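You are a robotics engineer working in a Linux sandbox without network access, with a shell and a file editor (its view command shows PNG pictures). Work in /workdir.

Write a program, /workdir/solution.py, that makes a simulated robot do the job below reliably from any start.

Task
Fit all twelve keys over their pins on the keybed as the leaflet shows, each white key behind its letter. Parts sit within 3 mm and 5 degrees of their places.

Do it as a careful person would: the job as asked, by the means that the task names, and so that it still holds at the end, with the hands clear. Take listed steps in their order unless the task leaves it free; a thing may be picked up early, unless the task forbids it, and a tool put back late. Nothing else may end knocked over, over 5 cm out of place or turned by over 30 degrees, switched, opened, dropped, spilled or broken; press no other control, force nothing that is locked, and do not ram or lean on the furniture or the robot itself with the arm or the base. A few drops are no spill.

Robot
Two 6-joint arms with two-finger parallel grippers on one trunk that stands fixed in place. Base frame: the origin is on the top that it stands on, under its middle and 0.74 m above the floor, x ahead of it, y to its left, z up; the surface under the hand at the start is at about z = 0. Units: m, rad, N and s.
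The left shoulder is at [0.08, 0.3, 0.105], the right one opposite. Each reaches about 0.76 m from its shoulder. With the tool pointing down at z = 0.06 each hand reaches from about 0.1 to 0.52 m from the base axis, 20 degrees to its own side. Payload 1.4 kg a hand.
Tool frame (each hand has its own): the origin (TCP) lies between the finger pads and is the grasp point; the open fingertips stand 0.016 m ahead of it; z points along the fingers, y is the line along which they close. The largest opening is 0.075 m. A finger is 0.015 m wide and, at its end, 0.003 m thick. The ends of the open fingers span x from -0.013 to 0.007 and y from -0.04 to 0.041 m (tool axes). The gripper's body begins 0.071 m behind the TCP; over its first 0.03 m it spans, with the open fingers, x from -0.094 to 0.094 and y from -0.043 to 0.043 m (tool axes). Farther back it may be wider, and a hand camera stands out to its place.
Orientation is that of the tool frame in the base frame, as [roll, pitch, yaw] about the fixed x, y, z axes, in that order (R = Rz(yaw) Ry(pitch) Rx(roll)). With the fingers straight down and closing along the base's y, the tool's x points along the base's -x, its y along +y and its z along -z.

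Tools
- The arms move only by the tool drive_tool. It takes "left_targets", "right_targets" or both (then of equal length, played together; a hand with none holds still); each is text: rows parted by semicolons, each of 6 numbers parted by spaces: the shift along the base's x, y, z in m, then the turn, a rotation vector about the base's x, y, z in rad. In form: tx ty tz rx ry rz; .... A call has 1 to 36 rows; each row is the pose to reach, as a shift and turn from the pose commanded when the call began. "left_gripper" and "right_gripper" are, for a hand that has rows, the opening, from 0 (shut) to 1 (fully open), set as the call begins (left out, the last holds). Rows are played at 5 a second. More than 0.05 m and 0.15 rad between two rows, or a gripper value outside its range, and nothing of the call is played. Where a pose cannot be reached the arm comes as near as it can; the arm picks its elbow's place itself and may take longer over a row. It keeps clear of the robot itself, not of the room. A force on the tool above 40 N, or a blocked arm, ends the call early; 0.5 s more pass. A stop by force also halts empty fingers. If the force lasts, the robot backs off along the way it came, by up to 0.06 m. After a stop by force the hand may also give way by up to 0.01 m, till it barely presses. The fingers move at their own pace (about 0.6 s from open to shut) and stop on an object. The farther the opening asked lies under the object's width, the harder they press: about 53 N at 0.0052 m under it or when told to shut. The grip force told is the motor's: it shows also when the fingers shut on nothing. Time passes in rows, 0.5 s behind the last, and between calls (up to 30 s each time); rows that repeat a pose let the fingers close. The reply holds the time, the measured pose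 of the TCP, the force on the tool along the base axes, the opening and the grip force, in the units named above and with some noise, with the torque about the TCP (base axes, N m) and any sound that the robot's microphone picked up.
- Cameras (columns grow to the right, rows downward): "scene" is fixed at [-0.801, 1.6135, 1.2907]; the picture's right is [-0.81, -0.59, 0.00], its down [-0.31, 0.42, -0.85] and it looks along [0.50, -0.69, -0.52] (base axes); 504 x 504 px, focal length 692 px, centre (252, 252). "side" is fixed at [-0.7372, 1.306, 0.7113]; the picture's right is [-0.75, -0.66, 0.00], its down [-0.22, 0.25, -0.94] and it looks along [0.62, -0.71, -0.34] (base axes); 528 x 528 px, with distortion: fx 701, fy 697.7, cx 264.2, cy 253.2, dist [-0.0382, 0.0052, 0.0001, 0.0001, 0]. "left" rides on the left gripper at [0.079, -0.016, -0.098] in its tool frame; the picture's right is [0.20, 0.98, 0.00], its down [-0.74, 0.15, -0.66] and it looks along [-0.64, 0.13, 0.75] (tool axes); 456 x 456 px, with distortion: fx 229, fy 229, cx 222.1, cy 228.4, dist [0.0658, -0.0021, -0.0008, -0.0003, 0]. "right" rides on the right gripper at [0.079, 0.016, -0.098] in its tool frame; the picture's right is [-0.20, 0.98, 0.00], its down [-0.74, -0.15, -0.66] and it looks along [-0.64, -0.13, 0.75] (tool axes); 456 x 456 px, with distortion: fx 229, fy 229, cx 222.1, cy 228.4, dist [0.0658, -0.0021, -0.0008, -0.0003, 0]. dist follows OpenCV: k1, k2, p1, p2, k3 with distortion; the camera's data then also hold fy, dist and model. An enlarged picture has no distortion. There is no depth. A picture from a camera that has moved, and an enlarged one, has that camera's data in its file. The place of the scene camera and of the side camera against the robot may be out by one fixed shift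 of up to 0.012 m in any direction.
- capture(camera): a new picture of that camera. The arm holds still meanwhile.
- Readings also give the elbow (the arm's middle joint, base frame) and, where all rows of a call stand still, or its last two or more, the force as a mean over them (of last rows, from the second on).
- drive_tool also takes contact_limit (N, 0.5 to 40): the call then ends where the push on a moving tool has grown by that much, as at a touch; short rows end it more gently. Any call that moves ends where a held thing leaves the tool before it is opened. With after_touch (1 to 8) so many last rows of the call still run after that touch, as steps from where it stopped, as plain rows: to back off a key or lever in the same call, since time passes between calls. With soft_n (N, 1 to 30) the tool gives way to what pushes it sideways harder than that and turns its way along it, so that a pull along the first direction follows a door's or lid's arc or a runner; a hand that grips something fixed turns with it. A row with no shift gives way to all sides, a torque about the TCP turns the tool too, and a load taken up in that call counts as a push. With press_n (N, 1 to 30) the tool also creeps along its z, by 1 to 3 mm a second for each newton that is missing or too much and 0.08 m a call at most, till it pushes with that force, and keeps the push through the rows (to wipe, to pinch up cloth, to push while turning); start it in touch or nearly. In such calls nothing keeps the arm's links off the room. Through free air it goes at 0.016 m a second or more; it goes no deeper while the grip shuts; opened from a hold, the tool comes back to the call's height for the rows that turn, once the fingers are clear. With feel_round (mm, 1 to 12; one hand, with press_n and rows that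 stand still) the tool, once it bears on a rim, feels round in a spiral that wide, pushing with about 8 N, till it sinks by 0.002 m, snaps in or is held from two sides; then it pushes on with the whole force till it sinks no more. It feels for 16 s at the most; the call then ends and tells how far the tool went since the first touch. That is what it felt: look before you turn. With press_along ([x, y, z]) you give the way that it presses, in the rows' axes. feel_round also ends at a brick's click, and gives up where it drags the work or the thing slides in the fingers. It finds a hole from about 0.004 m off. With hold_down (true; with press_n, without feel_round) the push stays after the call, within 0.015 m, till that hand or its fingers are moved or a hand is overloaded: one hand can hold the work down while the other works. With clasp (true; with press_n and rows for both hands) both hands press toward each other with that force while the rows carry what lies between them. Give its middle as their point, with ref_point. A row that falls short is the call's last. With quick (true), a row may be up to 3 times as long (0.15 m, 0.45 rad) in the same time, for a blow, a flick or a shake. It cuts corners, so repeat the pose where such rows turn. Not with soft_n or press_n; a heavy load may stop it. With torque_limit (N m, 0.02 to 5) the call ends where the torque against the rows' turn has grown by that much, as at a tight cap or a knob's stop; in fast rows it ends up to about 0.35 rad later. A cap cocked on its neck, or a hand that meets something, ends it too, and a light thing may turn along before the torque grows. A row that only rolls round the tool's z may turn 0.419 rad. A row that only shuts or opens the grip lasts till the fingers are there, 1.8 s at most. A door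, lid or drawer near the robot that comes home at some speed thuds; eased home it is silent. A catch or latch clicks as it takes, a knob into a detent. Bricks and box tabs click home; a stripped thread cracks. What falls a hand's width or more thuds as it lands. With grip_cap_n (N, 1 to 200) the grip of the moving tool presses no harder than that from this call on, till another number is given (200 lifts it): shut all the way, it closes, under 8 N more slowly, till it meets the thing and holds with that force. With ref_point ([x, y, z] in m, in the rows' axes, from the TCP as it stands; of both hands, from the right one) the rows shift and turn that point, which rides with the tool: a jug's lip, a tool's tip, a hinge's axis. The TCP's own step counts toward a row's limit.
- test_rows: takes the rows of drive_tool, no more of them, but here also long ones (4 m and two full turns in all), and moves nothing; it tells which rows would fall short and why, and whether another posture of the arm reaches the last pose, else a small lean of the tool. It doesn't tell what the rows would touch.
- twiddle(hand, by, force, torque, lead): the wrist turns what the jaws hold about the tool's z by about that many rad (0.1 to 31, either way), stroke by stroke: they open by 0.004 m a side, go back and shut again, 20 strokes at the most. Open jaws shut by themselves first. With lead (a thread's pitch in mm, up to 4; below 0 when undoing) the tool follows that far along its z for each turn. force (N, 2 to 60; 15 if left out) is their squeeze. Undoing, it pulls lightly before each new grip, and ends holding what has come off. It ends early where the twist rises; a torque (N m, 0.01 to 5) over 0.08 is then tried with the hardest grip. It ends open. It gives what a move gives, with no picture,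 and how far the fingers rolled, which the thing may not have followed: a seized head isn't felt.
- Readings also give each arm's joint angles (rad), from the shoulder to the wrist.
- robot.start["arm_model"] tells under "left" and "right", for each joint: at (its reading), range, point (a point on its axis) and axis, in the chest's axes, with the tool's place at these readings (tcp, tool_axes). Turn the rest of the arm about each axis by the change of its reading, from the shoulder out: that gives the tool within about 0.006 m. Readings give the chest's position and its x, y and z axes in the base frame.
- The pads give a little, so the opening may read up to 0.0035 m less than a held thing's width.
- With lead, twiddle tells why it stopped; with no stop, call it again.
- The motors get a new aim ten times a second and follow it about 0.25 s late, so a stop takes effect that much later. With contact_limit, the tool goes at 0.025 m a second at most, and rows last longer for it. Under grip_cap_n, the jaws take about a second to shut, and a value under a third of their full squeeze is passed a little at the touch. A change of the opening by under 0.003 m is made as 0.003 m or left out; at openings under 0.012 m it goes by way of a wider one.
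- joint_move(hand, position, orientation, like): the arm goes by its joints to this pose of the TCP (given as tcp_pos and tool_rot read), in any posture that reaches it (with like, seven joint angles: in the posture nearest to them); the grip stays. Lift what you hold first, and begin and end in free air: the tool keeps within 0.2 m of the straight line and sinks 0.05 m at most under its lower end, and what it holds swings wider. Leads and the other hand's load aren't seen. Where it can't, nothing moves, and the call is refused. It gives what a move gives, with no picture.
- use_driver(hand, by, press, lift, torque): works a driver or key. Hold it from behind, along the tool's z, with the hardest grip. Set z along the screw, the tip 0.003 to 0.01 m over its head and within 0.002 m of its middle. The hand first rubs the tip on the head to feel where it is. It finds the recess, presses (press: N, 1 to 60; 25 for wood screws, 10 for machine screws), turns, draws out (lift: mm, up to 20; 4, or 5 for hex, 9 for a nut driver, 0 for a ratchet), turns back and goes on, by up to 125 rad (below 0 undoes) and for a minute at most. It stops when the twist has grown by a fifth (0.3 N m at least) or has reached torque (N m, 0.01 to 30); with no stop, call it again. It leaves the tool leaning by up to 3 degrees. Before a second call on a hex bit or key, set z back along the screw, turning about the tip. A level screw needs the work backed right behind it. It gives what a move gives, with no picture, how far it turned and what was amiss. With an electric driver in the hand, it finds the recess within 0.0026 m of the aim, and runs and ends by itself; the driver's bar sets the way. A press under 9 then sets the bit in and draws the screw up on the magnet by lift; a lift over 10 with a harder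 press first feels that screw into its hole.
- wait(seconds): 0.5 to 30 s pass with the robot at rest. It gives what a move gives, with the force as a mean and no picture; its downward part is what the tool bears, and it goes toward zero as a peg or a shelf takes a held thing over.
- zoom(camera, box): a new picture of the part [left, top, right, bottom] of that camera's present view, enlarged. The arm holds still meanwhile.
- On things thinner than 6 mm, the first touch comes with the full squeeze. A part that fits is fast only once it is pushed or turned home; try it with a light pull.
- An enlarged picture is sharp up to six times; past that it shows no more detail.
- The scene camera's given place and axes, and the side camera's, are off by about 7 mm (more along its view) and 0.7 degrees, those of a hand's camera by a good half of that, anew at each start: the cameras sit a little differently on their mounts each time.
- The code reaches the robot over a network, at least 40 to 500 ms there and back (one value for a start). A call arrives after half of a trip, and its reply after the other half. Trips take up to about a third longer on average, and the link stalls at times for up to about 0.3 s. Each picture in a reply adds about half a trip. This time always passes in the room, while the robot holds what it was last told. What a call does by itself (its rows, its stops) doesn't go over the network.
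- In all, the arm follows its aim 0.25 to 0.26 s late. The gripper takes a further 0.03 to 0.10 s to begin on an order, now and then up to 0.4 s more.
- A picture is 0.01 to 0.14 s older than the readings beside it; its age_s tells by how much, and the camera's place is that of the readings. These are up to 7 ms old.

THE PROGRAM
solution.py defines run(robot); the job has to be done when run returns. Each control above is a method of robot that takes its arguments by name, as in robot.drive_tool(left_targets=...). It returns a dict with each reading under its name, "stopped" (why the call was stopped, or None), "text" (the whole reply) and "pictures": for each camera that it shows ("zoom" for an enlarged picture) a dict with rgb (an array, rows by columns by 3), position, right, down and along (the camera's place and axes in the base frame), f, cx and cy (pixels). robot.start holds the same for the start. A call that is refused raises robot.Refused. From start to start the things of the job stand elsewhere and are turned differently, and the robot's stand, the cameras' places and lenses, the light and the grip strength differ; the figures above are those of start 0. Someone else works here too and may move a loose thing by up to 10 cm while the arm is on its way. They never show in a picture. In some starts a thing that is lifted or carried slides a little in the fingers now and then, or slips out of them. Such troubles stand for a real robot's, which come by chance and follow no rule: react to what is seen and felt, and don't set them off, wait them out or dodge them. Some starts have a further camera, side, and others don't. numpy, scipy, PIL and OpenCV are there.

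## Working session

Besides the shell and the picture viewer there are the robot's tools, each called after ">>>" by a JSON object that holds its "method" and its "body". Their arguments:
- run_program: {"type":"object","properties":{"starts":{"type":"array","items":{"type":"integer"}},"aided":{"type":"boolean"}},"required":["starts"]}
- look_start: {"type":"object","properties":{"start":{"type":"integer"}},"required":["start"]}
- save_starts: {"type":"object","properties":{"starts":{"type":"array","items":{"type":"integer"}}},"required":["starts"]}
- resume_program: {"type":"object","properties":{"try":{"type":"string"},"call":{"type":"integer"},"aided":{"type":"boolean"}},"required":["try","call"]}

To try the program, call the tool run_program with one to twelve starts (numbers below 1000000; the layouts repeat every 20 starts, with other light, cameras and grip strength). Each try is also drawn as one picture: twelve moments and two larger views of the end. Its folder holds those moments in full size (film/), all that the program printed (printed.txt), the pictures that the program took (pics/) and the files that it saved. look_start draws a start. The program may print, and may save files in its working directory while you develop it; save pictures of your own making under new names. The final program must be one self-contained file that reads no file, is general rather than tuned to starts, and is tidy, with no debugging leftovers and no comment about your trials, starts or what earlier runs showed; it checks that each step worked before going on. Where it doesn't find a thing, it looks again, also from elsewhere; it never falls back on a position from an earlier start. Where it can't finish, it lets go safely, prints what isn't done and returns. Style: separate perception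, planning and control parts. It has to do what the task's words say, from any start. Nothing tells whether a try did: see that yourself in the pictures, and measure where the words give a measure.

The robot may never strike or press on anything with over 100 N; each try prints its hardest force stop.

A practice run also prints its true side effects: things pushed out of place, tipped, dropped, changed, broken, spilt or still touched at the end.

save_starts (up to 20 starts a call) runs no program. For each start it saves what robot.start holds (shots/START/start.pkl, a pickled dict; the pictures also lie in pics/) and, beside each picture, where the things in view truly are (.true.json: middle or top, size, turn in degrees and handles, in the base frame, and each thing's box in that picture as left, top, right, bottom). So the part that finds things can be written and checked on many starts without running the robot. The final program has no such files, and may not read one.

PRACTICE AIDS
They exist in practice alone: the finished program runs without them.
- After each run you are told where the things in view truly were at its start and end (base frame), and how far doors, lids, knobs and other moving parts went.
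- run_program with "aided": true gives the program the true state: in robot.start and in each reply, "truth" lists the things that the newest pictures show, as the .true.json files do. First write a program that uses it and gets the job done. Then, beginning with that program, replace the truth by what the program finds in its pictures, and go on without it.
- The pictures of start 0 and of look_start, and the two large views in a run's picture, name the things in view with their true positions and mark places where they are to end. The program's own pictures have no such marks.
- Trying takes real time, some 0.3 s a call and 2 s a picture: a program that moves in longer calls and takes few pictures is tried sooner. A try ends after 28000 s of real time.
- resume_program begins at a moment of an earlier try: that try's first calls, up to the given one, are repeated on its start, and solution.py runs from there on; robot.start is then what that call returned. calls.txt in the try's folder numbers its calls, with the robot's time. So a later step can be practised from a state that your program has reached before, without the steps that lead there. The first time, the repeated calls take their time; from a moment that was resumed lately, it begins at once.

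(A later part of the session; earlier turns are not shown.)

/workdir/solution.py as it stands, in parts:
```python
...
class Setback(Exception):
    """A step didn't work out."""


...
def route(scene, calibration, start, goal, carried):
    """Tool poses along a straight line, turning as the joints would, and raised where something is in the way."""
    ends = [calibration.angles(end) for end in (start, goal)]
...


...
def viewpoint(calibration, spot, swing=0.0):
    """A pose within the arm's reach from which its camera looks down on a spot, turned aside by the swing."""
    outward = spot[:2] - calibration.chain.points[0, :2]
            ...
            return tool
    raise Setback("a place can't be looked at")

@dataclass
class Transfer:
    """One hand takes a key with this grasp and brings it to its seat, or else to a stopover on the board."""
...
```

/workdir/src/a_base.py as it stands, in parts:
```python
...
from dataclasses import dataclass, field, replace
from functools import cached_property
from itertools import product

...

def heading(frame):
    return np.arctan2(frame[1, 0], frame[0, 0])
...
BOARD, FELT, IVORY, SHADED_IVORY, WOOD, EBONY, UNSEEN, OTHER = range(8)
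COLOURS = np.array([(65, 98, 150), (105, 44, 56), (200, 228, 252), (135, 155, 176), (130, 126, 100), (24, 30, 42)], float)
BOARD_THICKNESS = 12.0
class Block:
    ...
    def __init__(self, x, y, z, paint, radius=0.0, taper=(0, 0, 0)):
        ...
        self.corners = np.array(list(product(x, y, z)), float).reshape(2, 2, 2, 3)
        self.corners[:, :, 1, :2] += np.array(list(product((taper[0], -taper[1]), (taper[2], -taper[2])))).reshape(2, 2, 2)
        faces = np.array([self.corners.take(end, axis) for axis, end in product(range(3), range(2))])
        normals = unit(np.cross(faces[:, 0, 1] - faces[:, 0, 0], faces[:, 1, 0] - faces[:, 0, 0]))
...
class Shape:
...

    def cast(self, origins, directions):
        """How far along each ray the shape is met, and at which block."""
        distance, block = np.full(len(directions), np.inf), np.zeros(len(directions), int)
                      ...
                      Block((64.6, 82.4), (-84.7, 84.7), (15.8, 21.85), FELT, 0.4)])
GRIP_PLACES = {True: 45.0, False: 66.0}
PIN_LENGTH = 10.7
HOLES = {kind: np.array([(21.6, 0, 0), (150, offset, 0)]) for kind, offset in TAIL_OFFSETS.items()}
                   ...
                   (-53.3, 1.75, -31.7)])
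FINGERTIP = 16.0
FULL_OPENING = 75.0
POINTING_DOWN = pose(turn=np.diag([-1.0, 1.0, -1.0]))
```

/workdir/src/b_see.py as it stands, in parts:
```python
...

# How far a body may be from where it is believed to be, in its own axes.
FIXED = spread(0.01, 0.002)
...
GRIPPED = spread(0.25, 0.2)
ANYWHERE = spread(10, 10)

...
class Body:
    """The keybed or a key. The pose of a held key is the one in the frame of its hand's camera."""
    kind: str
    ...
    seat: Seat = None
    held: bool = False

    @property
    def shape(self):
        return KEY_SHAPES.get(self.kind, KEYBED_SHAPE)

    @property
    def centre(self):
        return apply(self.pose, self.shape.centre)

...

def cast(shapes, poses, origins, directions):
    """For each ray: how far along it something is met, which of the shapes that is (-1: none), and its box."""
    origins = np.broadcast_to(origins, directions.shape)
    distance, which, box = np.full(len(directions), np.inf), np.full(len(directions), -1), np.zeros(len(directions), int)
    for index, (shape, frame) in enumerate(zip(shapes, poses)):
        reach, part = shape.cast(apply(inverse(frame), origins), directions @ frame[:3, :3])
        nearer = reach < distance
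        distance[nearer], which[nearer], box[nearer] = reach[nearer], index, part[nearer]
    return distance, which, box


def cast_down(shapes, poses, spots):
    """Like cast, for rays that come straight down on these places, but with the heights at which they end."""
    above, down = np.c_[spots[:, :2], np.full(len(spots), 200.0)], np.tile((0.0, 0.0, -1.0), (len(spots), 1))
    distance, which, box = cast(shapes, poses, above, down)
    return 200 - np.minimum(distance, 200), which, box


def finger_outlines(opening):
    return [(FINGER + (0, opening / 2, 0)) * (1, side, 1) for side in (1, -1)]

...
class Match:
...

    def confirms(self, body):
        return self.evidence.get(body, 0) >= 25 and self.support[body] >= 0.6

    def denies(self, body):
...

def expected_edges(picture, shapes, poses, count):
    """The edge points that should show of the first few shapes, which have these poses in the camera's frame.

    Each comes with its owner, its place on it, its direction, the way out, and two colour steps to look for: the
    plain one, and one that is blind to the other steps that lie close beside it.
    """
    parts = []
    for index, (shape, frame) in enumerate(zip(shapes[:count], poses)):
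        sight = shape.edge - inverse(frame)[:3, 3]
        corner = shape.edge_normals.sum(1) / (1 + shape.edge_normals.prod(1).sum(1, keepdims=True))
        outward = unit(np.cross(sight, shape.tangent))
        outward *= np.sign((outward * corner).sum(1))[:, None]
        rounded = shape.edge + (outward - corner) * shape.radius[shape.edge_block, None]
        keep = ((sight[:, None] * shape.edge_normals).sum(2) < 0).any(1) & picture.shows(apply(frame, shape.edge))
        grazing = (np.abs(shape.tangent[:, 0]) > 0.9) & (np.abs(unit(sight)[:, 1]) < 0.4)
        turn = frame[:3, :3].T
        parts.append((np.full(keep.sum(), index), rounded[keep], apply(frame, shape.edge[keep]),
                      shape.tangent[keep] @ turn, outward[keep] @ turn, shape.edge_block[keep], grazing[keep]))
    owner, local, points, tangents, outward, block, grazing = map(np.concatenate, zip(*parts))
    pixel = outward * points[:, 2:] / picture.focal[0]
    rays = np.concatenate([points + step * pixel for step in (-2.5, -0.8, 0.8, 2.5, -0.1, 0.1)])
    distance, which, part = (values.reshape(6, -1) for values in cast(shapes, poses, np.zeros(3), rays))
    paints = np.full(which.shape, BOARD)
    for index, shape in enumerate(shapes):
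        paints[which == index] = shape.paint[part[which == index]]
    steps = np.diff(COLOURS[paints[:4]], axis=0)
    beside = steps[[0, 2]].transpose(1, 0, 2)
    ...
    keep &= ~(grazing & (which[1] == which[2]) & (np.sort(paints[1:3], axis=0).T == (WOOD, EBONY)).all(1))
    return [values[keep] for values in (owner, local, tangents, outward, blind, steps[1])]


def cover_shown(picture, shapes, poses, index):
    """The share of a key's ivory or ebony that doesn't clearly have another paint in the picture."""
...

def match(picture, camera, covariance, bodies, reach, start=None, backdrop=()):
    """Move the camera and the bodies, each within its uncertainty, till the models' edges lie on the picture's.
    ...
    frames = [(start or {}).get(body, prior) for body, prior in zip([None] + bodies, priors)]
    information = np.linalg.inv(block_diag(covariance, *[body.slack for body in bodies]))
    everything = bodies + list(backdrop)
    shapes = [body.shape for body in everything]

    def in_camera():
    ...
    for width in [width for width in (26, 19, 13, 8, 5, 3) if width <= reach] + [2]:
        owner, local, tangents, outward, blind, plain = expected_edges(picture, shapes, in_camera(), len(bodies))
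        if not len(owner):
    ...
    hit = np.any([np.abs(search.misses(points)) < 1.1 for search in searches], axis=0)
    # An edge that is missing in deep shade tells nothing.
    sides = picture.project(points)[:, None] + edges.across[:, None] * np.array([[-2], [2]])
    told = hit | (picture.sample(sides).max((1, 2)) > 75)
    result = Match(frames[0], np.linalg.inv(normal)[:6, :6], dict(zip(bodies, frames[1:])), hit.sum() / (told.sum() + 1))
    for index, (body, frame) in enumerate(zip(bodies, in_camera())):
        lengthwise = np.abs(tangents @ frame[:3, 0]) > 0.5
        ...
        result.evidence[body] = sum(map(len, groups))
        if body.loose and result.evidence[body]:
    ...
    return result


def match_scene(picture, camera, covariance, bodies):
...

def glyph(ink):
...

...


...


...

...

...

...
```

View /workdir/pics/m1.png

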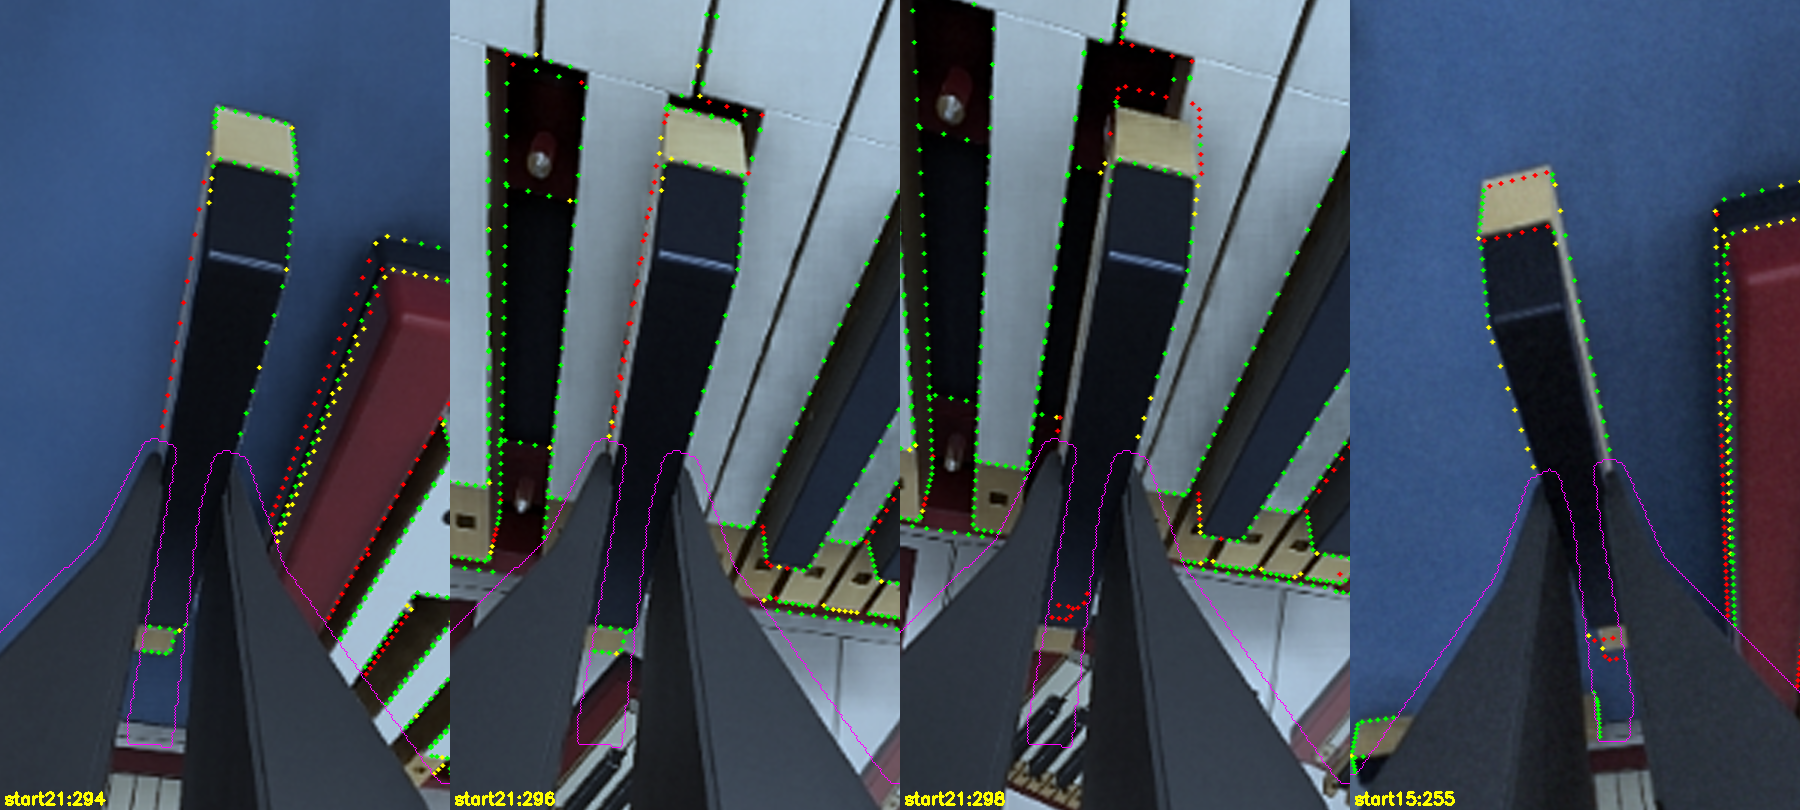

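View /workdir/pics/m.png

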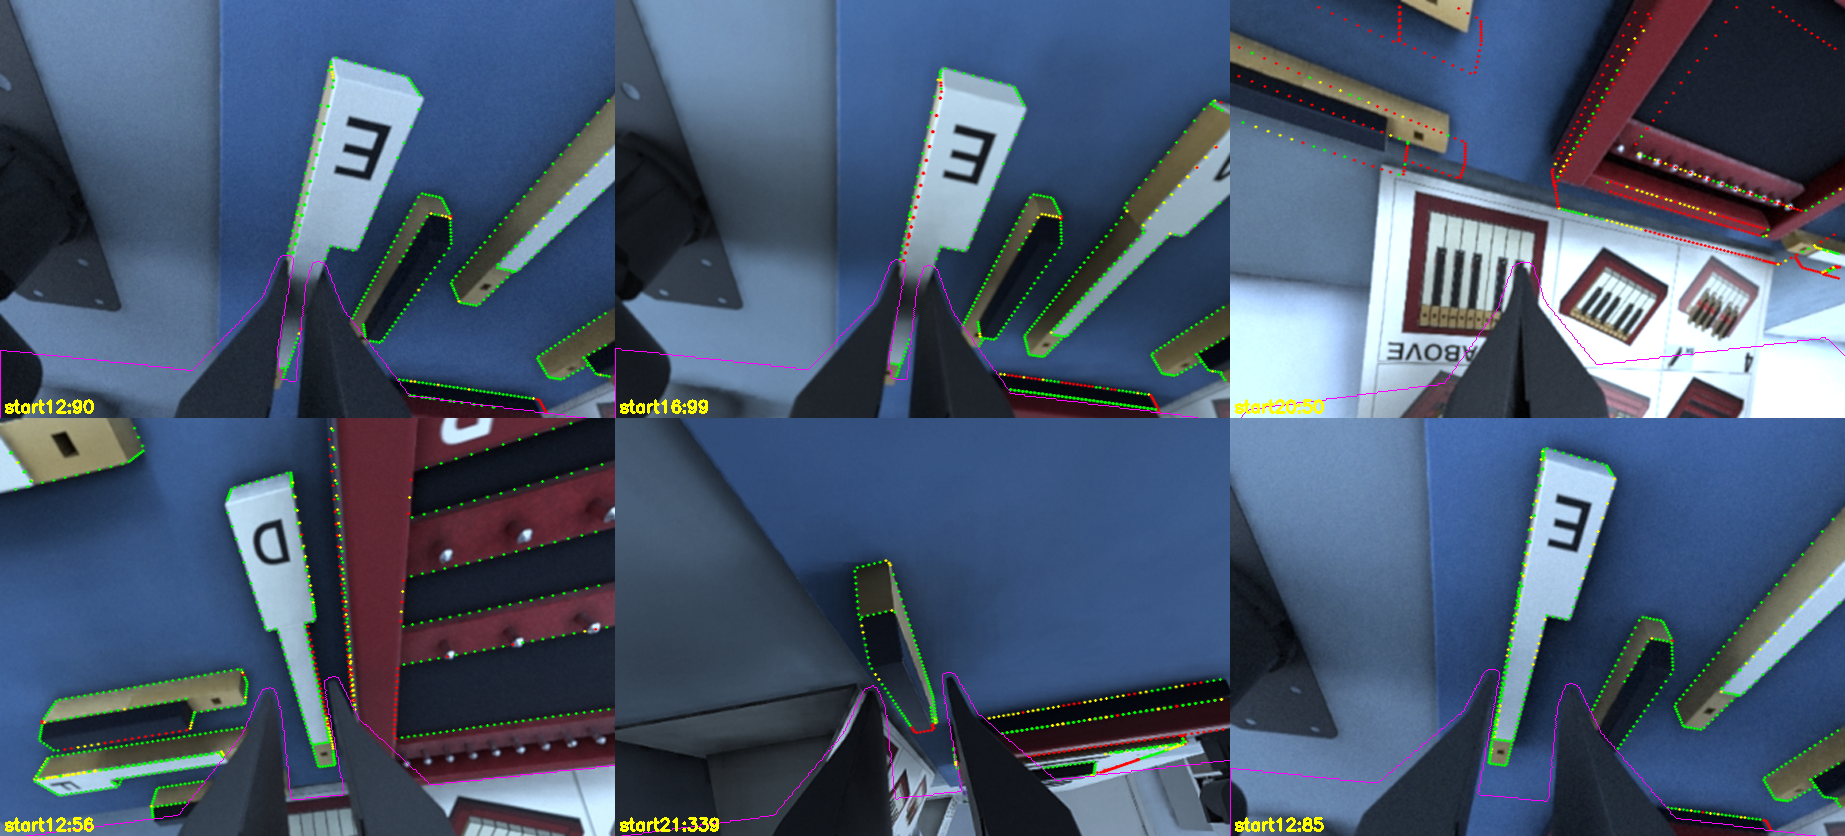

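```bash
cd /workdir && cp -r src /tmp/src_015 && python - <<'E'
p='src/a_base.py'; s=open(p).read()
s=s.replace('''def heading(frame):''','''def rolled(face):
    """The turn about x that brings a key's top (0), left (1), bottom (2) or right (3) face up."""
    return pose(turn=(face * np.pi / 2, 0, 0))


def heading(frame):''')
s=s.replace('''    def cast(self, origins, directions):
        """How far along each ray the shape''','''    def rest(self, face=0, front=0.0, rear=0.0):
        """The pose in which the shape lies along x with this face up and its ends so high above the board."""
        lowest = apply(rolled(face), self.corners)[:, 2].min()
        return pose((0, 0, front), (0, (front - rear) / self.size[0], 0)) @ raised(rolled(face), -lowest)

    def spine(self, count):
        """Points along the shape's length, halfway up."""
        return np.linspace(self.centre * (0, 1, 1), self.centre * (2, 1, 1), count)

    def cast(self, origins, directions):
        """How far along each ray the shape''')
s=s.replace('''COLOURS = np.array([(65, 98, 150), (105, 44, 56), (200, 228, 252), (135, 155, 176), (130, 126, 100), (24, 30, 42)], float)''',
'''COLOURS = np.array([(65., 98, 150), (105, 44, 56), (200, 228, 252), (135, 155, 176), (130, 126, 100), (24, 30, 42)])''')
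s=s.replace('''        self.corners[:, :, 1, :2] += np.array(list(product((taper[0], -taper[1]), (taper[2], -taper[2])))).reshape(2, 2, 2)
''','''        inset = list(product((taper[0], -taper[1]), (taper[2], -taper[2])))
        self.corners[:, :, 1, :2] += np.reshape(inset, (2, 2, 2))
''')
s=s.replace('''GRIP_PLACES = {True: 45.0, False: 66.0}
''','''# Where along a key it can be gripped; the usual place comes first and the one farthest to the rear last.
STATIONS = {kind: (45, 25, 62, 104) if kind == BLACK else (66, 88, 110, 18, 140) for kind in KEY_SHAPES}
''')
s=s.replace("from itertools import product","from itertools import permutations, product")
s=s.replace('''FINGERTIP = 16.0
''','''FINGERTIP = 16.0
PALM = np.array(list(product((-94, -47, 0, 47, 94), (-43, 0, 43), (-68,))))
''')
open(p,'w').write(s)

p='src/b_see.py'; s=open(p).read()
def sub(a,b,n=1):
    global s
    assert s.count(a)>=1,a
    s=s.replace(a,b) if n==0 else s.replace(a,b,n)
def between(a,b,new):
    global s
    i=s.index(a); j=s.index(b,i) if b else len(s); s=s[:i]+new+s[j:]
sub("# How far a body may be from where it is believed to be, in its own axes.","# How far a body may be from where it is believed to be: along it, across it and upward.")
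sub("ANYWHERE = spread(10, 10)","ASKEW = spread((6, 6, 1), (1, 1, 3))\nANYHOW = spread(10, (20, 10, 10))")
sub('''    """The keybed or a key. The pose of a held key is the one in the frame of its hand's camera."""''',
'''    """The keybed or a key. A held key's pose is in the frame of its hand's camera, with the face toward the hand."""''')
sub('''    held: bool = False
''','''    held: bool = False
    face: int = 0
''')
sub('''    @property
    def loose(self):''','''    @property
    def covariance(self):
        turn = adjoint(rolled(-self.face))
        return turn @ self.slack @ turn.T

    @property
    def loose(self):''')
sub("[body.slack for body in bodies]","[body.covariance for body in bodies]")
between("def cast(shapes","def finger_outlines",'''def cast(shapes, poses, origins, directions):
    """For each ray: how far along it something is met, which of the shapes that is (-1: none), and the paint there."""
    origins, directions = np.broadcast_arrays(origins, directions)
    count = len(origins)
    distance, which, block, paint = np.full(count, np.inf), np.full(count, -1), np.full(count, 0), np.full(count, BOARD)
    for index, (shape, frame) in enumerate(zip(shapes, poses)):
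        reach, part = shape.cast(apply(inverse(frame), origins), directions @ frame[:3, :3])
        near = reach < distance
        distance[near], which[near], block[near], paint[near] = reach[near], index, part[near], shape.paint[part[near]]
    return distance, which, block, paint


def room(bodies, points, direction=(0.0, 0.0, -1.0)):
    """How far each point can go this way till it meets one of the bodies or the board; below 0 if it is past that."""
    origins = points - 100 * np.array(direction)
    distance = cast([body.shape for body in bodies], [body.pose for body in bodies], origins, direction)[0]
    return np.minimum(distance - 100, points[:, 2] / -direction[2])


''')
sub("how far along it something is met, which of the shapes that is (-1: none), and the paint there.","how far along it a shape is met, which one that is (-1: none), and the block and its paint.")
sub('''    distance, which, part = (values.reshape(6, -1) for values in cast(shapes, poses, np.zeros(3), rays))
    paints = np.full(which.shape, BOARD)
    for index, shape in enumerate(shapes):
        paints[which == index] = shape.paint[part[which == index]]
''','''    distance, which, part, paints = (values.reshape(6, -1) for values in cast(shapes, poses, np.zeros(3), rays))
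''')
# grazing faces
between("def expected_edges","    steps = np.diff(",'''def expected_edges(picture, shapes, poses, count):
    """The edge points that should show of the first few shapes, which have these poses in the camera's frame.

    Each comes with its owner, its place on it, its direction, the way out, whether it bounds a face that is seen
    almost edge-on, and two colour steps to look for: one that is blind to the steps close beside it, and the plain one.
    """
    parts = []
    for index, (shape, frame) in enumerate(zip(shapes[:count], poses)):
        sight = unit(shape.edge - inverse(frame)[:3, 3])
        corner = shape.edge_normals.sum(1) / (1 + shape.edge_normals.prod(1).sum(1, keepdims=True))
        outward = unit(np.cross(sight, shape.tangent))
        outward *= np.sign((outward * corner).sum(1))[:, None]
        rounded = shape.edge + (outward - corner) * shape.radius[shape.edge_block, None]
        facing = -(sight[:, None] * shape.edge_normals).sum(2)
        keep = (facing > 0).any(1) & picture.shows(apply(frame, shape.edge))
        grazing = (np.abs(shape.tangent[:, 0]) > 0.9) & (np.abs(sight[:, 1]) < 0.4)
        edge_on = ((facing > 0) & (facing < 0.15)).any(1)
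        turn = frame[:3, :3].T
        columns = (np.full(len(keep), index), rounded, apply(frame, shape.edge), shape.tangent @ turn, outward @ turn,
                   shape.edge_block, grazing, edge_on)
        parts.append([column[keep] for column in columns])
    owner, local, points, tangents, outward, block, grazing, edge_on = map(np.concatenate, zip(*parts))
    pixel = outward * points[:, 2:] / picture.focal[0]
    rays = np.concatenate([points + step * pixel for step in (-2.5, -0.8, 0.8, 2.5, -0.1, 0.1)])
    distance, which, part, paints = (values.reshape(6, -1) for values in cast(shapes, poses, np.zeros(3), rays))
''')
sub("(owner, local, tangents, outward, blind, steps[1])]","(owner, local, tangents, outward, edge_on, blind, steps[1])]")
between("def cover_shown","def match(picture","")
sub("owner, local, tangents, outward, blind, plain = expected_edges(picture, shapes, in_camera(), len(bodies))",
    "owner, local, tangents, outward, edge_on, blind, plain = expected_edges(\n            picture, [body.shape for body in everything], in_camera(), len(bodies))")
sub('''    shapes = [body.shape for body in everything]
''','')
sub('''    # An edge that is missing in deep shade tells nothing.''','''    # An edge that is missing in deep shade, or at a face that is seen almost edge-on, tells nothing.''')
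sub("told = hit | (picture.sample(sides).max((1, 2)) > 75)","told = hit | ((picture.sample(sides).max((1, 2)) > 75) & ~edge_on)")
sub('''    result = Match(frames[0], np.linalg.inv(normal)[:6, :6], dict(zip(bodies, frames[1:])), hit.sum() / (told.sum() + 1))
''','''    overall = hit.sum() / (told.sum() + 1)
    result = Match(frames[0], np.linalg.inv(normal)[:6, :6], dict(zip(bodies, frames[1:])), overall)
''')
sub('''        if body.loose and result.evidence[body]:
            result.support[body] = min(result.support[body], cover_shown(picture, shapes, in_camera(), index))
''','')
sub('''    def confirms(self, body):
        return self.evidence.get(body, 0) >= 25 and self.support[body] >= 0.6
''','''    def confirms(self, body, needed=0.6):
        return self.evidence.get(body, 0) >= 25 and self.support[body] >= needed
''')
between("def match_scene","def glyph",'''def is_settled(covariance):
    """Whether a camera's pose is known well enough for the nearest edges in its picture to be the right ones."""
    return np.trace(covariance[:3, :3]) < 4 ** 2


def match_scene(picture, camera, covariance, bodies):
    """The best match, trying other starts for the camera as long as many edges are missing."""
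    shifts = list(np.vstack([np.eye(3), -np.eye(3)]) * 9)
    if not is_settled(covariance):
        shifts += [flat(0, 0, turn * np.pi / 4)[:3, 0] * radius for radius in (20, 34) for turn in range(8)]
    best = match(picture, camera, covariance, bodies, 13)
    for shift in shifts:
        if best.evidence and best.overall < (0.7 if is_settled(covariance) else 0.88):
            other = match(picture, camera, covariance, bodies, 13, {None: pose(shift) @ camera})
            best = other if other.overall > best.overall + 0.05 else best
    return best


def refit(picture, seen, key):
    """Amend a match for a key whose edges were only partly found, if it fits clearly better somewhere near."""
    slack, changes = key.slack, [pose((shift, 0, 0)) for shift in (0, 4, -4, 8, -8, 12, -12)]
    if key.seat:
        front, rear = HOLES[key.kind][:, 0]
        changes = [pose((front, 0, first), (0, (first - second) / (rear - front), 0)) @ pose((-front, 0, 0))
                   for first, second in product((0, PIN_LENGTH / 2, PIN_LENGTH), repeat=2)]
    elif key.held:
        slack, pivot = IN_FINGERS, pose(key.shape.centre) @ rolled(-key.face)
        changes += [pivot @ pose((0, 0, drop), (0, pitch * DEG, 0)) @ inverse(pivot)
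                    for drop, pitch in product((0, -4), (0, 5, -5, 11, -11, 18, -18))]
    needed = seen.support.get(key, 1) + 0.1
    for change in changes:
        if needed < 0.92:
            guess = replace(key, pose=key.pose @ change, slack=slack)
            other = match(picture, seen.camera, FIXED, [guess], 5, backdrop=seen.fixed(key))
            if other.confirms(guess) and other.support[guess] > needed:
                seen.poses[key], seen.evidence[key] = other.poses[guess], other.evidence[guess]
                seen.support[key] = needed = other.support[guess]


class Template:
    """A key in one way of lying, as spots of each paint that it shows from above and a ring of spots around."""
    SPACING, COUNT = 3.0, 29

    def __init__(self, kind, slack, face=0, front=0.0, rear=0.0):
        shape = KEY_SHAPES[kind]
        rest = shape.rest(face, front, rear)
        corners = apply(rest, shape.corners)
        spots = grid(corners.min(0)[:2] - 3 * self.SPACING, corners.max(0)[:2] + 3 * self.SPACING, self.SPACING)
        depth, which, _, paint = cast([shape], [rest], np.insert(spots, 2, 100, axis=1), (0.0, 0.0, -1.0))
        inside = which == 0
        gaps = np.linalg.norm(spots[:, None] - spots[inside], axis=2)
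        nearest = np.nonzero(inside)[0][gaps.argmin(1)]
        paint, height = paint[nearest], 2 * np.rint(50 - depth[nearest] / 2)
        groups = [np.nonzero(inside & (paint == own))[0] for own in (WOOD, IVORY, EBONY)]
        groups.append(np.nonzero(np.abs(gaps.min(1) - 2 * self.SPACING) < self.SPACING / 2)[0])
        used = np.concatenate([group[np.linspace(0, len(group) - 1, self.COUNT).astype(int)]
                               for group in groups if len(group) > 20])
        end = spots[inside & (spots[:, 0] > spots[inside, 0].max() - 12)].mean(0)
        self.spots, self.inside, self.paint, self.height = spots[used] - end, inside[used], paint[used], height[used]
        self.key = Body(kind, pose(np.r_[-end, 0]) @ rest, slack, face=face)
        self.end_height = height[groups[0][-1]]


STANDING = [Template(kind, ON_BOARD) for kind in ("C", "D", "E", BLACK)]


@cache
def fallen(kind):
    """Templates for a key that lies on any face, on the board or on top of other things."""
    heights = ((0, 0), (22, 0), (0, 22), (45, 0), (0, 45), (22, 22), (45, 22), (22, 45), (42, 42))
    return [Template(kind, ANYHOW, face, *ends) for ends, face in product(heights, range(4))]


def expected_paints(picture, camera, bodies):
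    """The paints that a picture should show, roughly: higher blocks cover lower ones."""
    blocks = []
    for body in bodies:
        corners = apply(camera @ body.pose if body.held else body.pose, body.shape.corners).reshape(-1, 8, 3)
        blocks += zip(corners, body.shape.paint)
    image = np.full(picture.hidden.shape, BOARD, np.uint8)
    for corners, paint in sorted(blocks, key=lambda block: block[0][:, 2].max()):
        points = apply(inverse(camera), corners)
        points = np.linspace(points, points[np.roll(range(8), 4)], 8).reshape(-1, 3)
        pixels = np.int32(np.rint(picture.project(points[points[:, 2] > 20])))
        if len(pixels):
            cv2.fillConvexPoly(image, cv2.convexHull(pixels), int(IVORY if paint == SHADED_IVORY else paint))
    return image


def widened(mask, reach):
    disc = cv2.getStructuringElement(cv2.MORPH_ELLIPSE, (2 * reach + 1, 2 * reach + 1))
    return cv2.dilate(np.uint8(mask), disc) > 0


class TopView:
    """The paints of a picture, laid out on level planes over the board, and which of them known bodies explain."""
    CELL, SPAN, MARGIN = 2.0, 560.0, 90

    def __init__(self, picture, camera, known=()):
        self.picture, self.camera, self.planes = picture, camera, {}
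        expected, self.unexplained = expected_paints(picture, camera, known), picture.paints.copy()
        for paint in (FELT, IVORY, WOOD, EBONY):
            self.unexplained[widened(expected == paint, 3) & (picture.paints == paint)] = OTHER
        self.origin = camera[:2, 3] + camera[:2, 2] * 150 - self.SPAN / 2
        self.cells = np.moveaxis(np.mgrid[0:self.SPAN:self.CELL, 0:self.SPAN:self.CELL], 0, -1) + self.origin

    def plane(self, height):
        """All the paints at this height, and the unexplained ones."""
        if height not in self.planes:
            points = apply(inverse(self.camera), np.insert(self.cells, 2, height, axis=2))
            self.planes[height] = [np.pad(self.picture.lookup(image, points, UNSEEN), self.MARGIN, constant_values=UNSEEN)
                                   for image in (self.picture.paints, self.unexplained)]
        return self.planes[height]

    def place(self, cells):
        return self.origin + (np.array(cells) - self.MARGIN) * self.CELL

    def felt_patches(self):
        """The flat pose of each patch of felt that is about as large as the keybed."""
        count, labels = cv2.connectedComponents(np.uint8(self.plane(28.0)[0] == FELT))
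        boxes = [cv2.minAreaRect(np.argwhere(labels == label)) for label in range(1, count)]
        return [flat(*self.place(middle), angle * DEG) for middle, sides, angle in boxes
                if np.abs(np.array(sides) * self.CELL / KEYBED_SHAPE.size[:2] - 1).max() < 0.35]

    def candidates(self, template):
        """Keys, each with a score, that lie where the picture has the template's paints."""
        places = np.argwhere(self.plane(template.end_height)[1] == WOOD)
        places = places[np.linalg.norm(self.place(places) - self.camera[:2, 3], axis=1) < 1.35 * self.camera[2, 3]]
        places = places[::len(places) // 2000 + 1]
        floor, fits = np.isin(self.plane(0.0)[1], (BOARD, OTHER)), []
        for inside, paint, height in zip(template.inside, template.paint, template.height):
            paints, unexplained = self.plane(height)
            fit = paints == paint if inside else floor | (unexplained == BOARD) | (unexplained == OTHER)
            fits.append(np.maximum(np.uint8(fit) * 2, paints == UNSEEN))
        fits, strides, scored = np.array(fits), np.array([len(floor), 1]), []
        for yaw in np.arange(0, 360, 3) * DEG:
            offsets = np.rint(template.spots @ flat(0, 0, yaw)[:2, :2].T / self.CELL).astype(int)
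            hits = fits.ravel()[(places @ strides)[:, None] + offsets @ strides + np.arange(len(fits)) * floor.size]
            shares = hits.reshape(len(places), len(fits) // template.COUNT, template.COUNT).mean(2) / 2
            scores = (shares.min(1) + 2 * shares.mean(1)) / 3
            scored += [(scores[i], *self.place(places[i]), yaw) for i in np.argsort(-scores)[:60] if scores[i] > 0.7]
        chosen = []
        for score, x, y, yaw in sorted(scored, reverse=True):
            if all(np.hypot(x - other[1], y - other[2]) > 20 for other in chosen):
                chosen.append((score, x, y, yaw))
        return [(score, replace(template.key, pose=flat(*place) @ template.key.pose)) for score, *place in chosen]


''')
sub('''GLYPHS = {letter: glyph(cv2.putText(np.zeros((120, 120), np.uint8), letter, (20, 100), cv2.FONT_HERSHEY_SIMPLEX, 3, 1, 9))
          for letter in TAIL_OFFSETS}
''','''GLYPHS = {letter: glyph(cv2.putText(np.zeros((99, 99), np.uint8), letter, (9, 85), cv2.FONT_HERSHEY_SIMPLEX, 3, 1, 9))
          for letter in TAIL_OFFSETS}
''')
sub('''    """How well each letter fits the head of a white key at this pose in the camera's frame; None if it can't be read."""''',
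    '''    """The letter on the head of a white key at this pose in the camera's frame; None if it isn't clear."""''')
sub('''    return {letter: float(seen @ sample) for letter, sample in GLYPHS.items()}
''','''    (best, letter), (second, _) = sorted(((seen @ sample, name) for name, sample in GLYPHS.items()), reverse=True)[:2]
    return letter if best > max(0.7, second + 0.05) else None


def cover_is_right(picture, camera, key):
    """Whether a key's ivory or ebony has hardly anywhere a paint that shade wouldn't give it."""
    frame = inverse(camera) @ key.pose
    points = apply(frame, key.shape.cover)
    expected, seen = cast([key.shape], [frame], np.zeros(3), points)[3], picture.lookup(picture.paints, points, UNSEEN)
    wrong = (expected == EBONY) & np.isin(seen, (IVORY, WOOD)) | (expected == IVORY) & np.isin(seen, (BOARD, WOOD))
    return wrong.mean() < 0.2


def is_buried(key, bodies):
    """Whether a good part of a key's length would lie within other bodies."""
    return (room(bodies, apply(key.pose, key.shape.spine(20)) + (0, 0, 4)) < 0).mean() > 0.25


def recognise(picture, seen, key, known):
    """Fit a guessed key to a matched picture and read its letter; tell how well it fits, or 0 unless it is whole."""
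    for reach in (13, 8):
        fitted = match(picture, seen.camera, seen.covariance, [key], reach, backdrop=known)
        key.pose, frame = fitted.poses[key], inverse(fitted.camera) @ fitted.poses[key]
        key.face = round(np.arctan2(*key.pose[2, 1:3]) / (np.pi / 2)) % 4
        if key.kind != BLACK and key.face == 0:
            key.kind = read_letter(picture, frame)
        if not key.kind or not fitted.confirms(key, 0.2):
            return 0.0
    ends = key.shape.corners[np.abs(key.shape.corners[:, 0] - key.shape.centre[0]) > key.shape.centre[0] - 1]
    whole = picture.shows(apply(frame, ends)).all() and fitted.evidence[key] >= 60
    return fitted.support[key] if whole and cover_is_right(picture, fitted.camera, key) else 0.0


def new_keys(picture, seen, templates):
    """The keys that a matched picture shows besides the known ones."""
    known = seen.fixed()
    view, resting = TopView(picture, seen.camera, known), [body for body in known if not body.held]
    guesses = sorted((guess for template in templates for guess in view.candidates(template)), key=lambda g: -g[0])
    guesses = [key for _, key in guesses if not is_buried(key, resting)][:40]
    fits, new = {key: recognise(picture, seen, key, known) for key in guesses}, []
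    for key in sorted(guesses, key=lambda key: -fits[key] - 0.05 * (key.slack is ON_BOARD)):
        if fits[key] >= 0.85 and not is_buried(key, resting + new):
            new.append(key if key.slack is ON_BOARD else replace(key, slack=ASKEW))
    return new
''')
sub('''        self.state = np.r_[0, 0, -BOARD_THICKNESS, np.zeros(12)]
        self.covariance = np.diag(np.r_[20, 20, 5, np.array([3, 1.5, 1.5, 3, 3, 3]) * DEG, np.zeros(6)] ** 2)
        self.covariance[9:, 9:] = self.PASSING
        self.last_angles = chain.rest
        self.anchored = False
''','''        self.state = np.r_[0, 0, -BOARD_THICKNESS, np.zeros(12)]
        self.last_angles = chain.rest
        self.doubt()

    def doubt(self):
        """Trust the estimate no more than at first, till the keybed has been found."""
        self.covariance = np.diag(np.r_[40, 40, 5, np.array([3, 1.5, 1.5, 3, 3, 3]) * DEG, np.zeros(6)] ** 2)
        self.covariance[9:, 9:] = self.PASSING
        self.anchored = False
''')
between("class Scene:",None,'''class Ground:
    """A map of where the board has been seen to be bare, and where something unknown has been seen on it."""
    CELL, ORIGIN = 3.0, np.array([0.0, -660.0])

    def __init__(self):
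        self.cells = np.insert(np.moveaxis(np.mgrid[:220, :440], 0, -1) * self.CELL + self.ORIGIN, 2, 0, axis=2)
        self.paint = np.full(self.cells.shape[:2], UNSEEN)

    def update(self, picture, seen):
        covered = widened(expected_paints(picture, seen.camera, seen.fixed()) != BOARD, 5)
        near = np.linalg.norm(self.cells - seen.camera[:3, 3], axis=2) < 2 * seen.camera[2, 3]
        points = apply(inverse(seen.camera), self.cells[near])
        paint = picture.lookup(np.where(covered, UNSEEN, picture.paints), points, UNSEEN)
        self.paint[near] = np.where(np.isin(paint, (BOARD, WOOD, IVORY)), paint, self.paint[near])

    def index(self, points):
        return np.rint((points[..., :2] - self.ORIGIN) / self.CELL).astype(int).clip(0, np.array(self.paint.shape) - 1)

    def clearance(self, bodies, points):
        """How far these points are from the bodies and from wherever else the board isn't known to be bare."""
        unknown = widened(~widened(self.paint == BOARD, 6), 6)
        taken = np.uint8(unknown | widened(~widened(~np.isin(self.paint, (WOOD, IVORY)), 1), 1))
        for body in bodies:
            for corners in apply(body.pose, body.shape.corners).reshape(-1, 8, 3):
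                cv2.fillConvexPoly(taken, cv2.convexHull(np.int32(self.index(corners)[:, ::-1])), 1)
        distance = cv2.distanceTransform(1 - taken, cv2.DIST_L2, 5) * self.CELL
        return distance[tuple(np.moveaxis(self.index(points), -1, 0))]


class Scene:
    """Where the keybed and the keys are believed to be."""

    def __init__(self):
        self.keybed = None
        self.keys = []
        self.last_seen = {}
        self.ground = Ground()

    def resting(self, without=None):
        return [body for body in [self.keybed] + self.keys if body not in (None, without) and not body.held]

    def loose(self, kind):
        return [key for key in self.keys if key.kind == kind and key.loose]

    def occupant(self, seat):
        return next((key for key in self.keys if key.seat is seat), None)

    def place_of(self, seat):
        return self.keybed.pose @ seat.pose

    def lose(self, key):
        """Give up a key's pose, but remember where to look for it."""
        self.keys = [other for other in self.keys if other is not key]
        self.last_seen[key.kind] = key.centre

    def admit(self, new):
        """Take in keys that have just been found. If that makes too many, the nearest like one has moved here."""
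        for key in new:
            if sum(other.kind == key.kind for other in self.keys) >= sum(seat.kind == key.kind for seat in SEATS):
                stale = [other for other in self.loose(key.kind) if other not in new]
                if not stale:
                    continue
                self.keys.remove(min(stale, key=lambda other: np.linalg.norm(other.centre - key.centre)))
            self.keys.append(key)

    def locate_keybed(self, picture, camera, covariance):
        """Search the picture for the keybed, and return the camera's pose as the keybed tells it, or None."""
        found = []
        for patch, quarter in product(TopView(picture, camera).felt_patches(), range(4)):
            guess = Body("keybed", patch @ flat(0, 0, quarter * np.pi / 2), ON_BOARD)
            seated = [replace(key, pose=guess.pose @ key.seat.pose, slack=ON_BOARD) for key in self.keys if key.seat]
            seen = match(picture, camera, covariance, [guess] + seated, 26)
            if seen.confirms(guess) and seen.evidence[guess] > 250:
                found.append((seen.support[guess], seen.poses[guess], seen.camera))
        if not found:
            return None
        _, frame, camera = max(found, key=lambda entry: entry[0])
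        self.keybed = self.keybed or Body("keybed", flat(*frame[:2, 3], heading(frame)), FIXED)
        return self.keybed.pose @ inverse(frame) @ camera

    def update(self, picture, calibration, angles, load=None, focus=(), templates=()):
        """Bring the scene and an arm's calibration in line with a new picture, and return the match.

        The keys in focus are searched for more widely, and the templates tell which unknown keys to search for.
        """
        camera, covariance = calibration.predict(angles)
        loads = [load] if load else []
        if calibration.anchored:
            seen = match_scene(picture, camera, covariance, self.resting() + loads)
        elif (start := self.locate_keybed(picture, camera, covariance)) is not None:
            seen = match(picture, camera, covariance, self.resting() + loads, 13, {None: start})
        else:
            return Match(camera, covariance, {})
        in_view = seen.evidence.get(self.keybed, 0)
        if in_view > 250 and not seen.confirms(self.keybed, 0.45):
            calibration.doubt()
        if in_view > 60 and not is_settled(covariance) and not seen.confirms(self.keybed, 0.8):
            return Match(camera, covariance, {})
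        for key in focus:
            refit(picture, seen, key)
        gone = [key for key in self.keys if key.loose and seen.denies(key)]
        for key in gone:
            self.lose(key)
            del seen.poses[key]
        if templates or gone:
            self.admit(new_keys(picture, seen, templates or STANDING))
            seen = match(picture, camera, covariance, self.resting() + loads, 3, {None: seen.camera, **seen.poses})
        if any(seen.confirms(body) for body in self.resting()) and (in_view <= 250 or seen.confirms(self.keybed, 0.45)):
            calibration.correct(seen)
        for key in self.keys:
            if key.loose and seen.confirms(key):
                key.pose = seen.poses[key]
        self.ground.update(picture, seen)
        return seen


''')
open(p,'w').write(s)
p='src/a_base.py'; s=open(p).read()
s=s.replace("from functools import cached_property","from functools import cache, cached_property")
open(p,'w').write(s)
E
cat > src/c_plan.py <<'E'
# ======================================================================================================================
# Planning
# ======================================================================================================================

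LOOSE_HEIGHT = KEY_SHAPES[BLACK].size[2]
HEADROOM = 10.0
JOINT_RESERVE = 0.08
STOPOVER_ROOM = 24.0
PITCHES = (8, 14, 2, 20, 26, 32)


class Setback(Exception):
    """A step didn't work out."""


@dataclass(frozen=True)
class Grasp:
    """A way to hold a key that has this face toward the hand.

    The fingertips reach over it by the bite at a station along it, and lean away from the camera by the pitch in
    degrees. The camera is over the key's front, unless reversed. Before they shut, the fingers have this much play.
    """
    kind: str
    face: int
    station: float
    bite: float
    pitch: float = 0.0
    reverse: bool = False
    play: float = 20.0

    @cached_property
    def section(self):
        """The bounds of the key's blocks at the station, with the face turned up."""
        blocks = KEY_SHAPES[self.kind].corners.reshape(-1, 8, 3)
        blocks = blocks[(blocks[:, :, 0].min(1) < self.station) & (self.station < blocks[:, :, 0].max(1))]
        corners = apply(rolled(self.face), blocks.reshape(-1, 3))
        return np.array([corners.min(0), corners.max(0)])

    @property
    def width(self):
        return np.ptp(self.section[:, 1])

    @cached_property
    def tool(self):
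        """The tool's pose in the key's frame."""
        spot = (self.station, self.section[:, 1].mean(), self.section[1, 2] - self.bite)
        return (rolled(-self.face) @ pose(spot, (0, 0, np.pi * self.reverse)) @ pose(turn=(0, -self.pitch * DEG, 0))
                @ POINTING_DOWN @ pose((-FINGER[2, 0], 0, -FINGERTIP)))

    def squared(self, in_tool):
        """Where a key that stood between the fingers at this pose is once they have shut on it."""
        frame = in_tool @ rolled(-self.face)
        along, across = unit(frame[:3, 0] * (1, 0, 1)), np.array([0, np.sign(frame[1, 1]), 0])
        origin = frame[:3, 3] * (1, 0, 1) - across * self.section[:, 1].mean()
        return pose(origin, np.c_[along, across, np.cross(along, across)]) @ rolled(self.face)


def hand_points(least, most):
    """Points on the leading side of the hand, in the tool's frame, as it opens from one width to another."""
    fingers = [(x, side * y, FINGERTIP - back - (x < -5)) for back, side in product((0, 10, 22), (1, -1))
               for x in np.linspace(FINGER[2, 0], FINGER[4, 0] - back, 3)
               for y in np.linspace(least / 2 + 0.5, most / 2 + 4 + 0.18 * back, 5)]
    return np.vstack([fingers, PALM])


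def release_room(scene, tool, opening):
    """How far an open hand at this pose is above the things that lie round the place of its key."""
    return room(scene.resting(), apply(tool, hand_points(opening, opening))).min()


def with_room(scene, key, grasp):
    """The grasp with as much play as the things round the key leave the fingers; None if there is too little."""
    tool, bodies = key.pose @ grasp.tool, [key] + [body for body in scene.resting() if not is_buried(body, [key])]
    for play in (20, 14, 9):
        if room(bodies, apply(tool, hand_points(grasp.width + 1, grasp.width + play)), tool[:3, 2]).min() > 1.5:
            return replace(grasp, play=play)
    return None


def lift_needed(scene, tool, carried=None):
    """How far a tool must be raised for the hand, and a key (kind, pose in the tool) in it, to clear all nearby."""
    points = hand_points(30, 30)[::2]
    if carried:
        kind, in_tool = carried
        points = np.vstack([points, apply(in_tool, KEY_SHAPES[kind].edge[::12])])
    points = apply(tool, points)
    floor = np.full(len(points), LOOSE_HEIGHT)
    for body in scene.resting():
        corners = apply(flat(0, 0, -heading(body.pose)) @ body.pose, body.shape.corners)
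        local = apply(flat(0, 0, -heading(body.pose)), points)
        near = ((local > corners.min(0) - 25) & (local < corners.max(0) + 25))[:, :2].all(1)
        floor[near] = np.maximum(floor[near], corners[:, 2].max())
    return max(0.0, (floor + HEADROOM - points[:, 2]).max())


def backed_off(scene, tool):
    """The tool's pose, drawn back along the fingers till they clear all nearby."""
    return tool @ pose((0, 0, lift_needed(scene, tool) / tool[2, 2]))


def route(scene, calibration, start, goal, carried):
    """Tool poses along a straight line, turning as the joints would, and raised where something is in the way."""
    ends = [calibration.angles(end) for end in (start, goal)]
    if ends[0] is None or ends[1] is None:
        raise Setback("a place is out of reach")
    turn = np.abs((ends[1] - ends[0])[[0, 5]]).sum() / 2 + np.linalg.norm(difference(goal, start)[3:]) / 2
    count = 1 + int(max(np.linalg.norm(goal[:3, 3] - start[:3, 3]) / 20, turn / 0.08))
    path = [pose(between(start, goal, share)[:3, 3], calibration.tool(ends[0] + share * (ends[1] - ends[0]))[:3, :3])
            for share in np.linspace(0, 1, count + 1)]
    lifts = [lift_needed(scene, tool, carried) for tool in path]
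    return [raised(tool, max(lifts[max(0, index - 1):index + 2])) for index, tool in enumerate(path)]


def ease(calibration, tool):
    """The least distance of the joints from their ends at this pose of the tool."""
    return calibration.chain.margin(calibration.angles(tool))


def carrying_ease(scene, calibration, kind, frame, in_tool):
    """The same for holding a key at this pose, and above it."""
    tool = frame @ inverse(in_tool)
    below = ease(calibration, tool)
    return below if below < 0 else min(below, ease(calibration, raised(tool, lift_needed(scene, tool, (kind, in_tool)))))


def viewpoint(calibration, spot, swing=0.0):
    """A pose within the arm's reach from which its camera looks down on a spot, turned aside by the swing."""
    outward = spot[:2] - calibration.chain.points[0, :2]
    yaw = np.clip(np.arctan2(outward[1], outward[0]) + swing, -1.7, 1.7)
    for short, pitch in product(sorted(range(-100, 400, 20), key=lambda short: (short < 0, abs(short))), (6, 14, 22)):
        tool = flat(*spot[:2] - short * unit(outward), yaw, 110) @ pose(turn=(0, -pitch * DEG, 0)) @ POINTING_DOWN
        if ease(calibration, tool) > JOINT_RESERVE:
            return tool
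    raise Setback("a place can't be looked at")


def room_at(scene, key, frames):
    """For each of these poses, how far a key's middle line would be from anything else on the board."""
    spines = np.array([apply(frame, key.shape.spine(16)) for frame in frames])
    return scene.ground.clearance(scene.resting(key), spines).min(1)


def stopovers(scene, key):
    """Poses in which a key can lie on the bare board round the keybed, the roomiest and straightest first."""
    rest = key.shape.rest(key.face)
    rest = pose(-apply(rest, key.shape.centre) * (1, 1, 0)) @ rest
    places = np.array(list(product(range(-170, 91, 10), range(-280, 281, 10), np.arange(-90, 91, 15) * DEG)))
    frames = [scene.keybed.pose @ flat(*place) @ rest for place in places]
    rooms = room_at(scene, key, frames)
    merits = np.minimum(rooms, STOPOVER_ROOM + 10) - np.abs(places[:, 2]) - np.abs(places[:, 1]) / 100
    return [frames[index] for index in np.argsort(-merits) if rooms[index] > STOPOVER_ROOM]


def place_to_put_down(scene, calibration, key, in_tool):
    """A stopover that an arm can reach with the key that it holds."""
    for frame in stopovers(scene, key):
        if carrying_ease(scene, calibration, key.kind, frame, in_tool) > JOINT_RESERVE:
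            return frame
    raise Setback("there is no free place to put the key down")


@dataclass
class Transfer:
    """One hand takes a key and brings it to its seat, to a stopover, or to where the other hand takes it over."""
    side: str
    grasp: Grasp
    goal: np.ndarray
    is_stopover: bool = False
    taker: "Transfer" = None


class Planner:
    """Finds the next transfer of a key on its way to a seat."""

    def __init__(self, scene, calibrations, key, seat):
        self.scene, self.calibrations, self.key, self.seat = scene, calibrations, key, seat

    def ease(self, transfer, frame):
        return carrying_ease(self.scene, self.calibrations[transfer.side], self.key.kind, frame,
                             inverse(transfer.grasp.tool))

    def insertions(self):
        """The key is gripped as deep as lets it go well down its pins before the fingers meet its neighbours."""
        kind, place = self.key.kind, self.scene.place_of(self.seat)
        others = Scene()
        others.keybed, others.keys = self.scene.keybed, [key for key in self.scene.keys if key is not self.key]
        bite = np.clip(release_room(others, place @ Grasp(kind, 0, STATIONS[kind][0], 0).tool, 20) + 1.5, 5, 10)
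        return [Transfer(side, Grasp(kind, 0, STATIONS[kind][0], bite, pitch), place)
                for pitch, side in product(PITCHES[:4], self.calibrations)]

    def handovers(self):
        """Each hand leans in from its own side, so that the second one gets the key by the next face toward its top."""
        kind, face, found = self.key.kind, self.key.face, []
        for (giver, taker), x, pitch in product(permutations(self.calibrations), (280, 340), PITCHES[:4]):
            turn = 1 if giver == "left" else -1
            if face != -turn % 4:
                goal = pose((x, 0, 90)) @ rolled(face - turn / 2) @ pose(-self.key.shape.centre)
                taking = Transfer(taker, Grasp(kind, (face - turn) % 4, STATIONS[kind][0], 9, 8), goal)
                if self.ease(taking, goal) > JOINT_RESERVE:
                    found.append(Transfer(giver, Grasp(kind, face, STATIONS[kind][-1], 8, pitch), goal, taker=taking))
        return found

    def begun(self, transfer, start):
        """The transfer with its grasp fitted to the key at this pose, and how easy that is; None if it can't be."""
        value = self.ease(transfer, start)
        grasp = value > JOINT_RESERVE and with_room(self.scene, replace(self.key, pose=start), transfer.grasp)
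        return (replace(transfer, grasp=grasp), value) if grasp else None

    def easiest(self, endings, start):
        """Of transfers, each with its ease at its goal, the first that is easy from this start, else the easiest."""
        options = [(begun[0], min(begun[1], value, 2 * JOINT_RESERVE)) for transfer, value in endings
                   if (begun := self.begun(transfer, start))]
        return max(options, key=lambda option: option[1])[0] if options else None

    def next_transfer(self):
        key = self.key
        endings = [(transfer, value) for transfer in (self.handovers() if key.face else self.insertions())
                   if (value := self.ease(transfer, transfer.goal)) > JOINT_RESERVE]
        if direct := self.easiest(endings, key.pose):
            return direct
        places = stopovers(self.scene, key)
        places = places[:60] + places[60::len(places) // 200 + 1]
        useful = cache(lambda index: self.easiest(endings, places[index]) is not None)
        for bite, station, reverse, pitch, side in product(
                (10, 7, 5), STATIONS[key.kind], (False, True), PITCHES, self.calibrations):
            grasp = Grasp(key.kind, key.face, station, bite, pitch, reverse)
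            if begun := self.begun(Transfer(side, grasp, None, is_stopover=True), key.pose):
                for index, place in enumerate(places):
                    if useful(index) and self.begun(begun[0], place):
                        return replace(begun[0], goal=place)
        raise Setback("no hand can bring the key to its seat")


E
```

```text
(no output)
```

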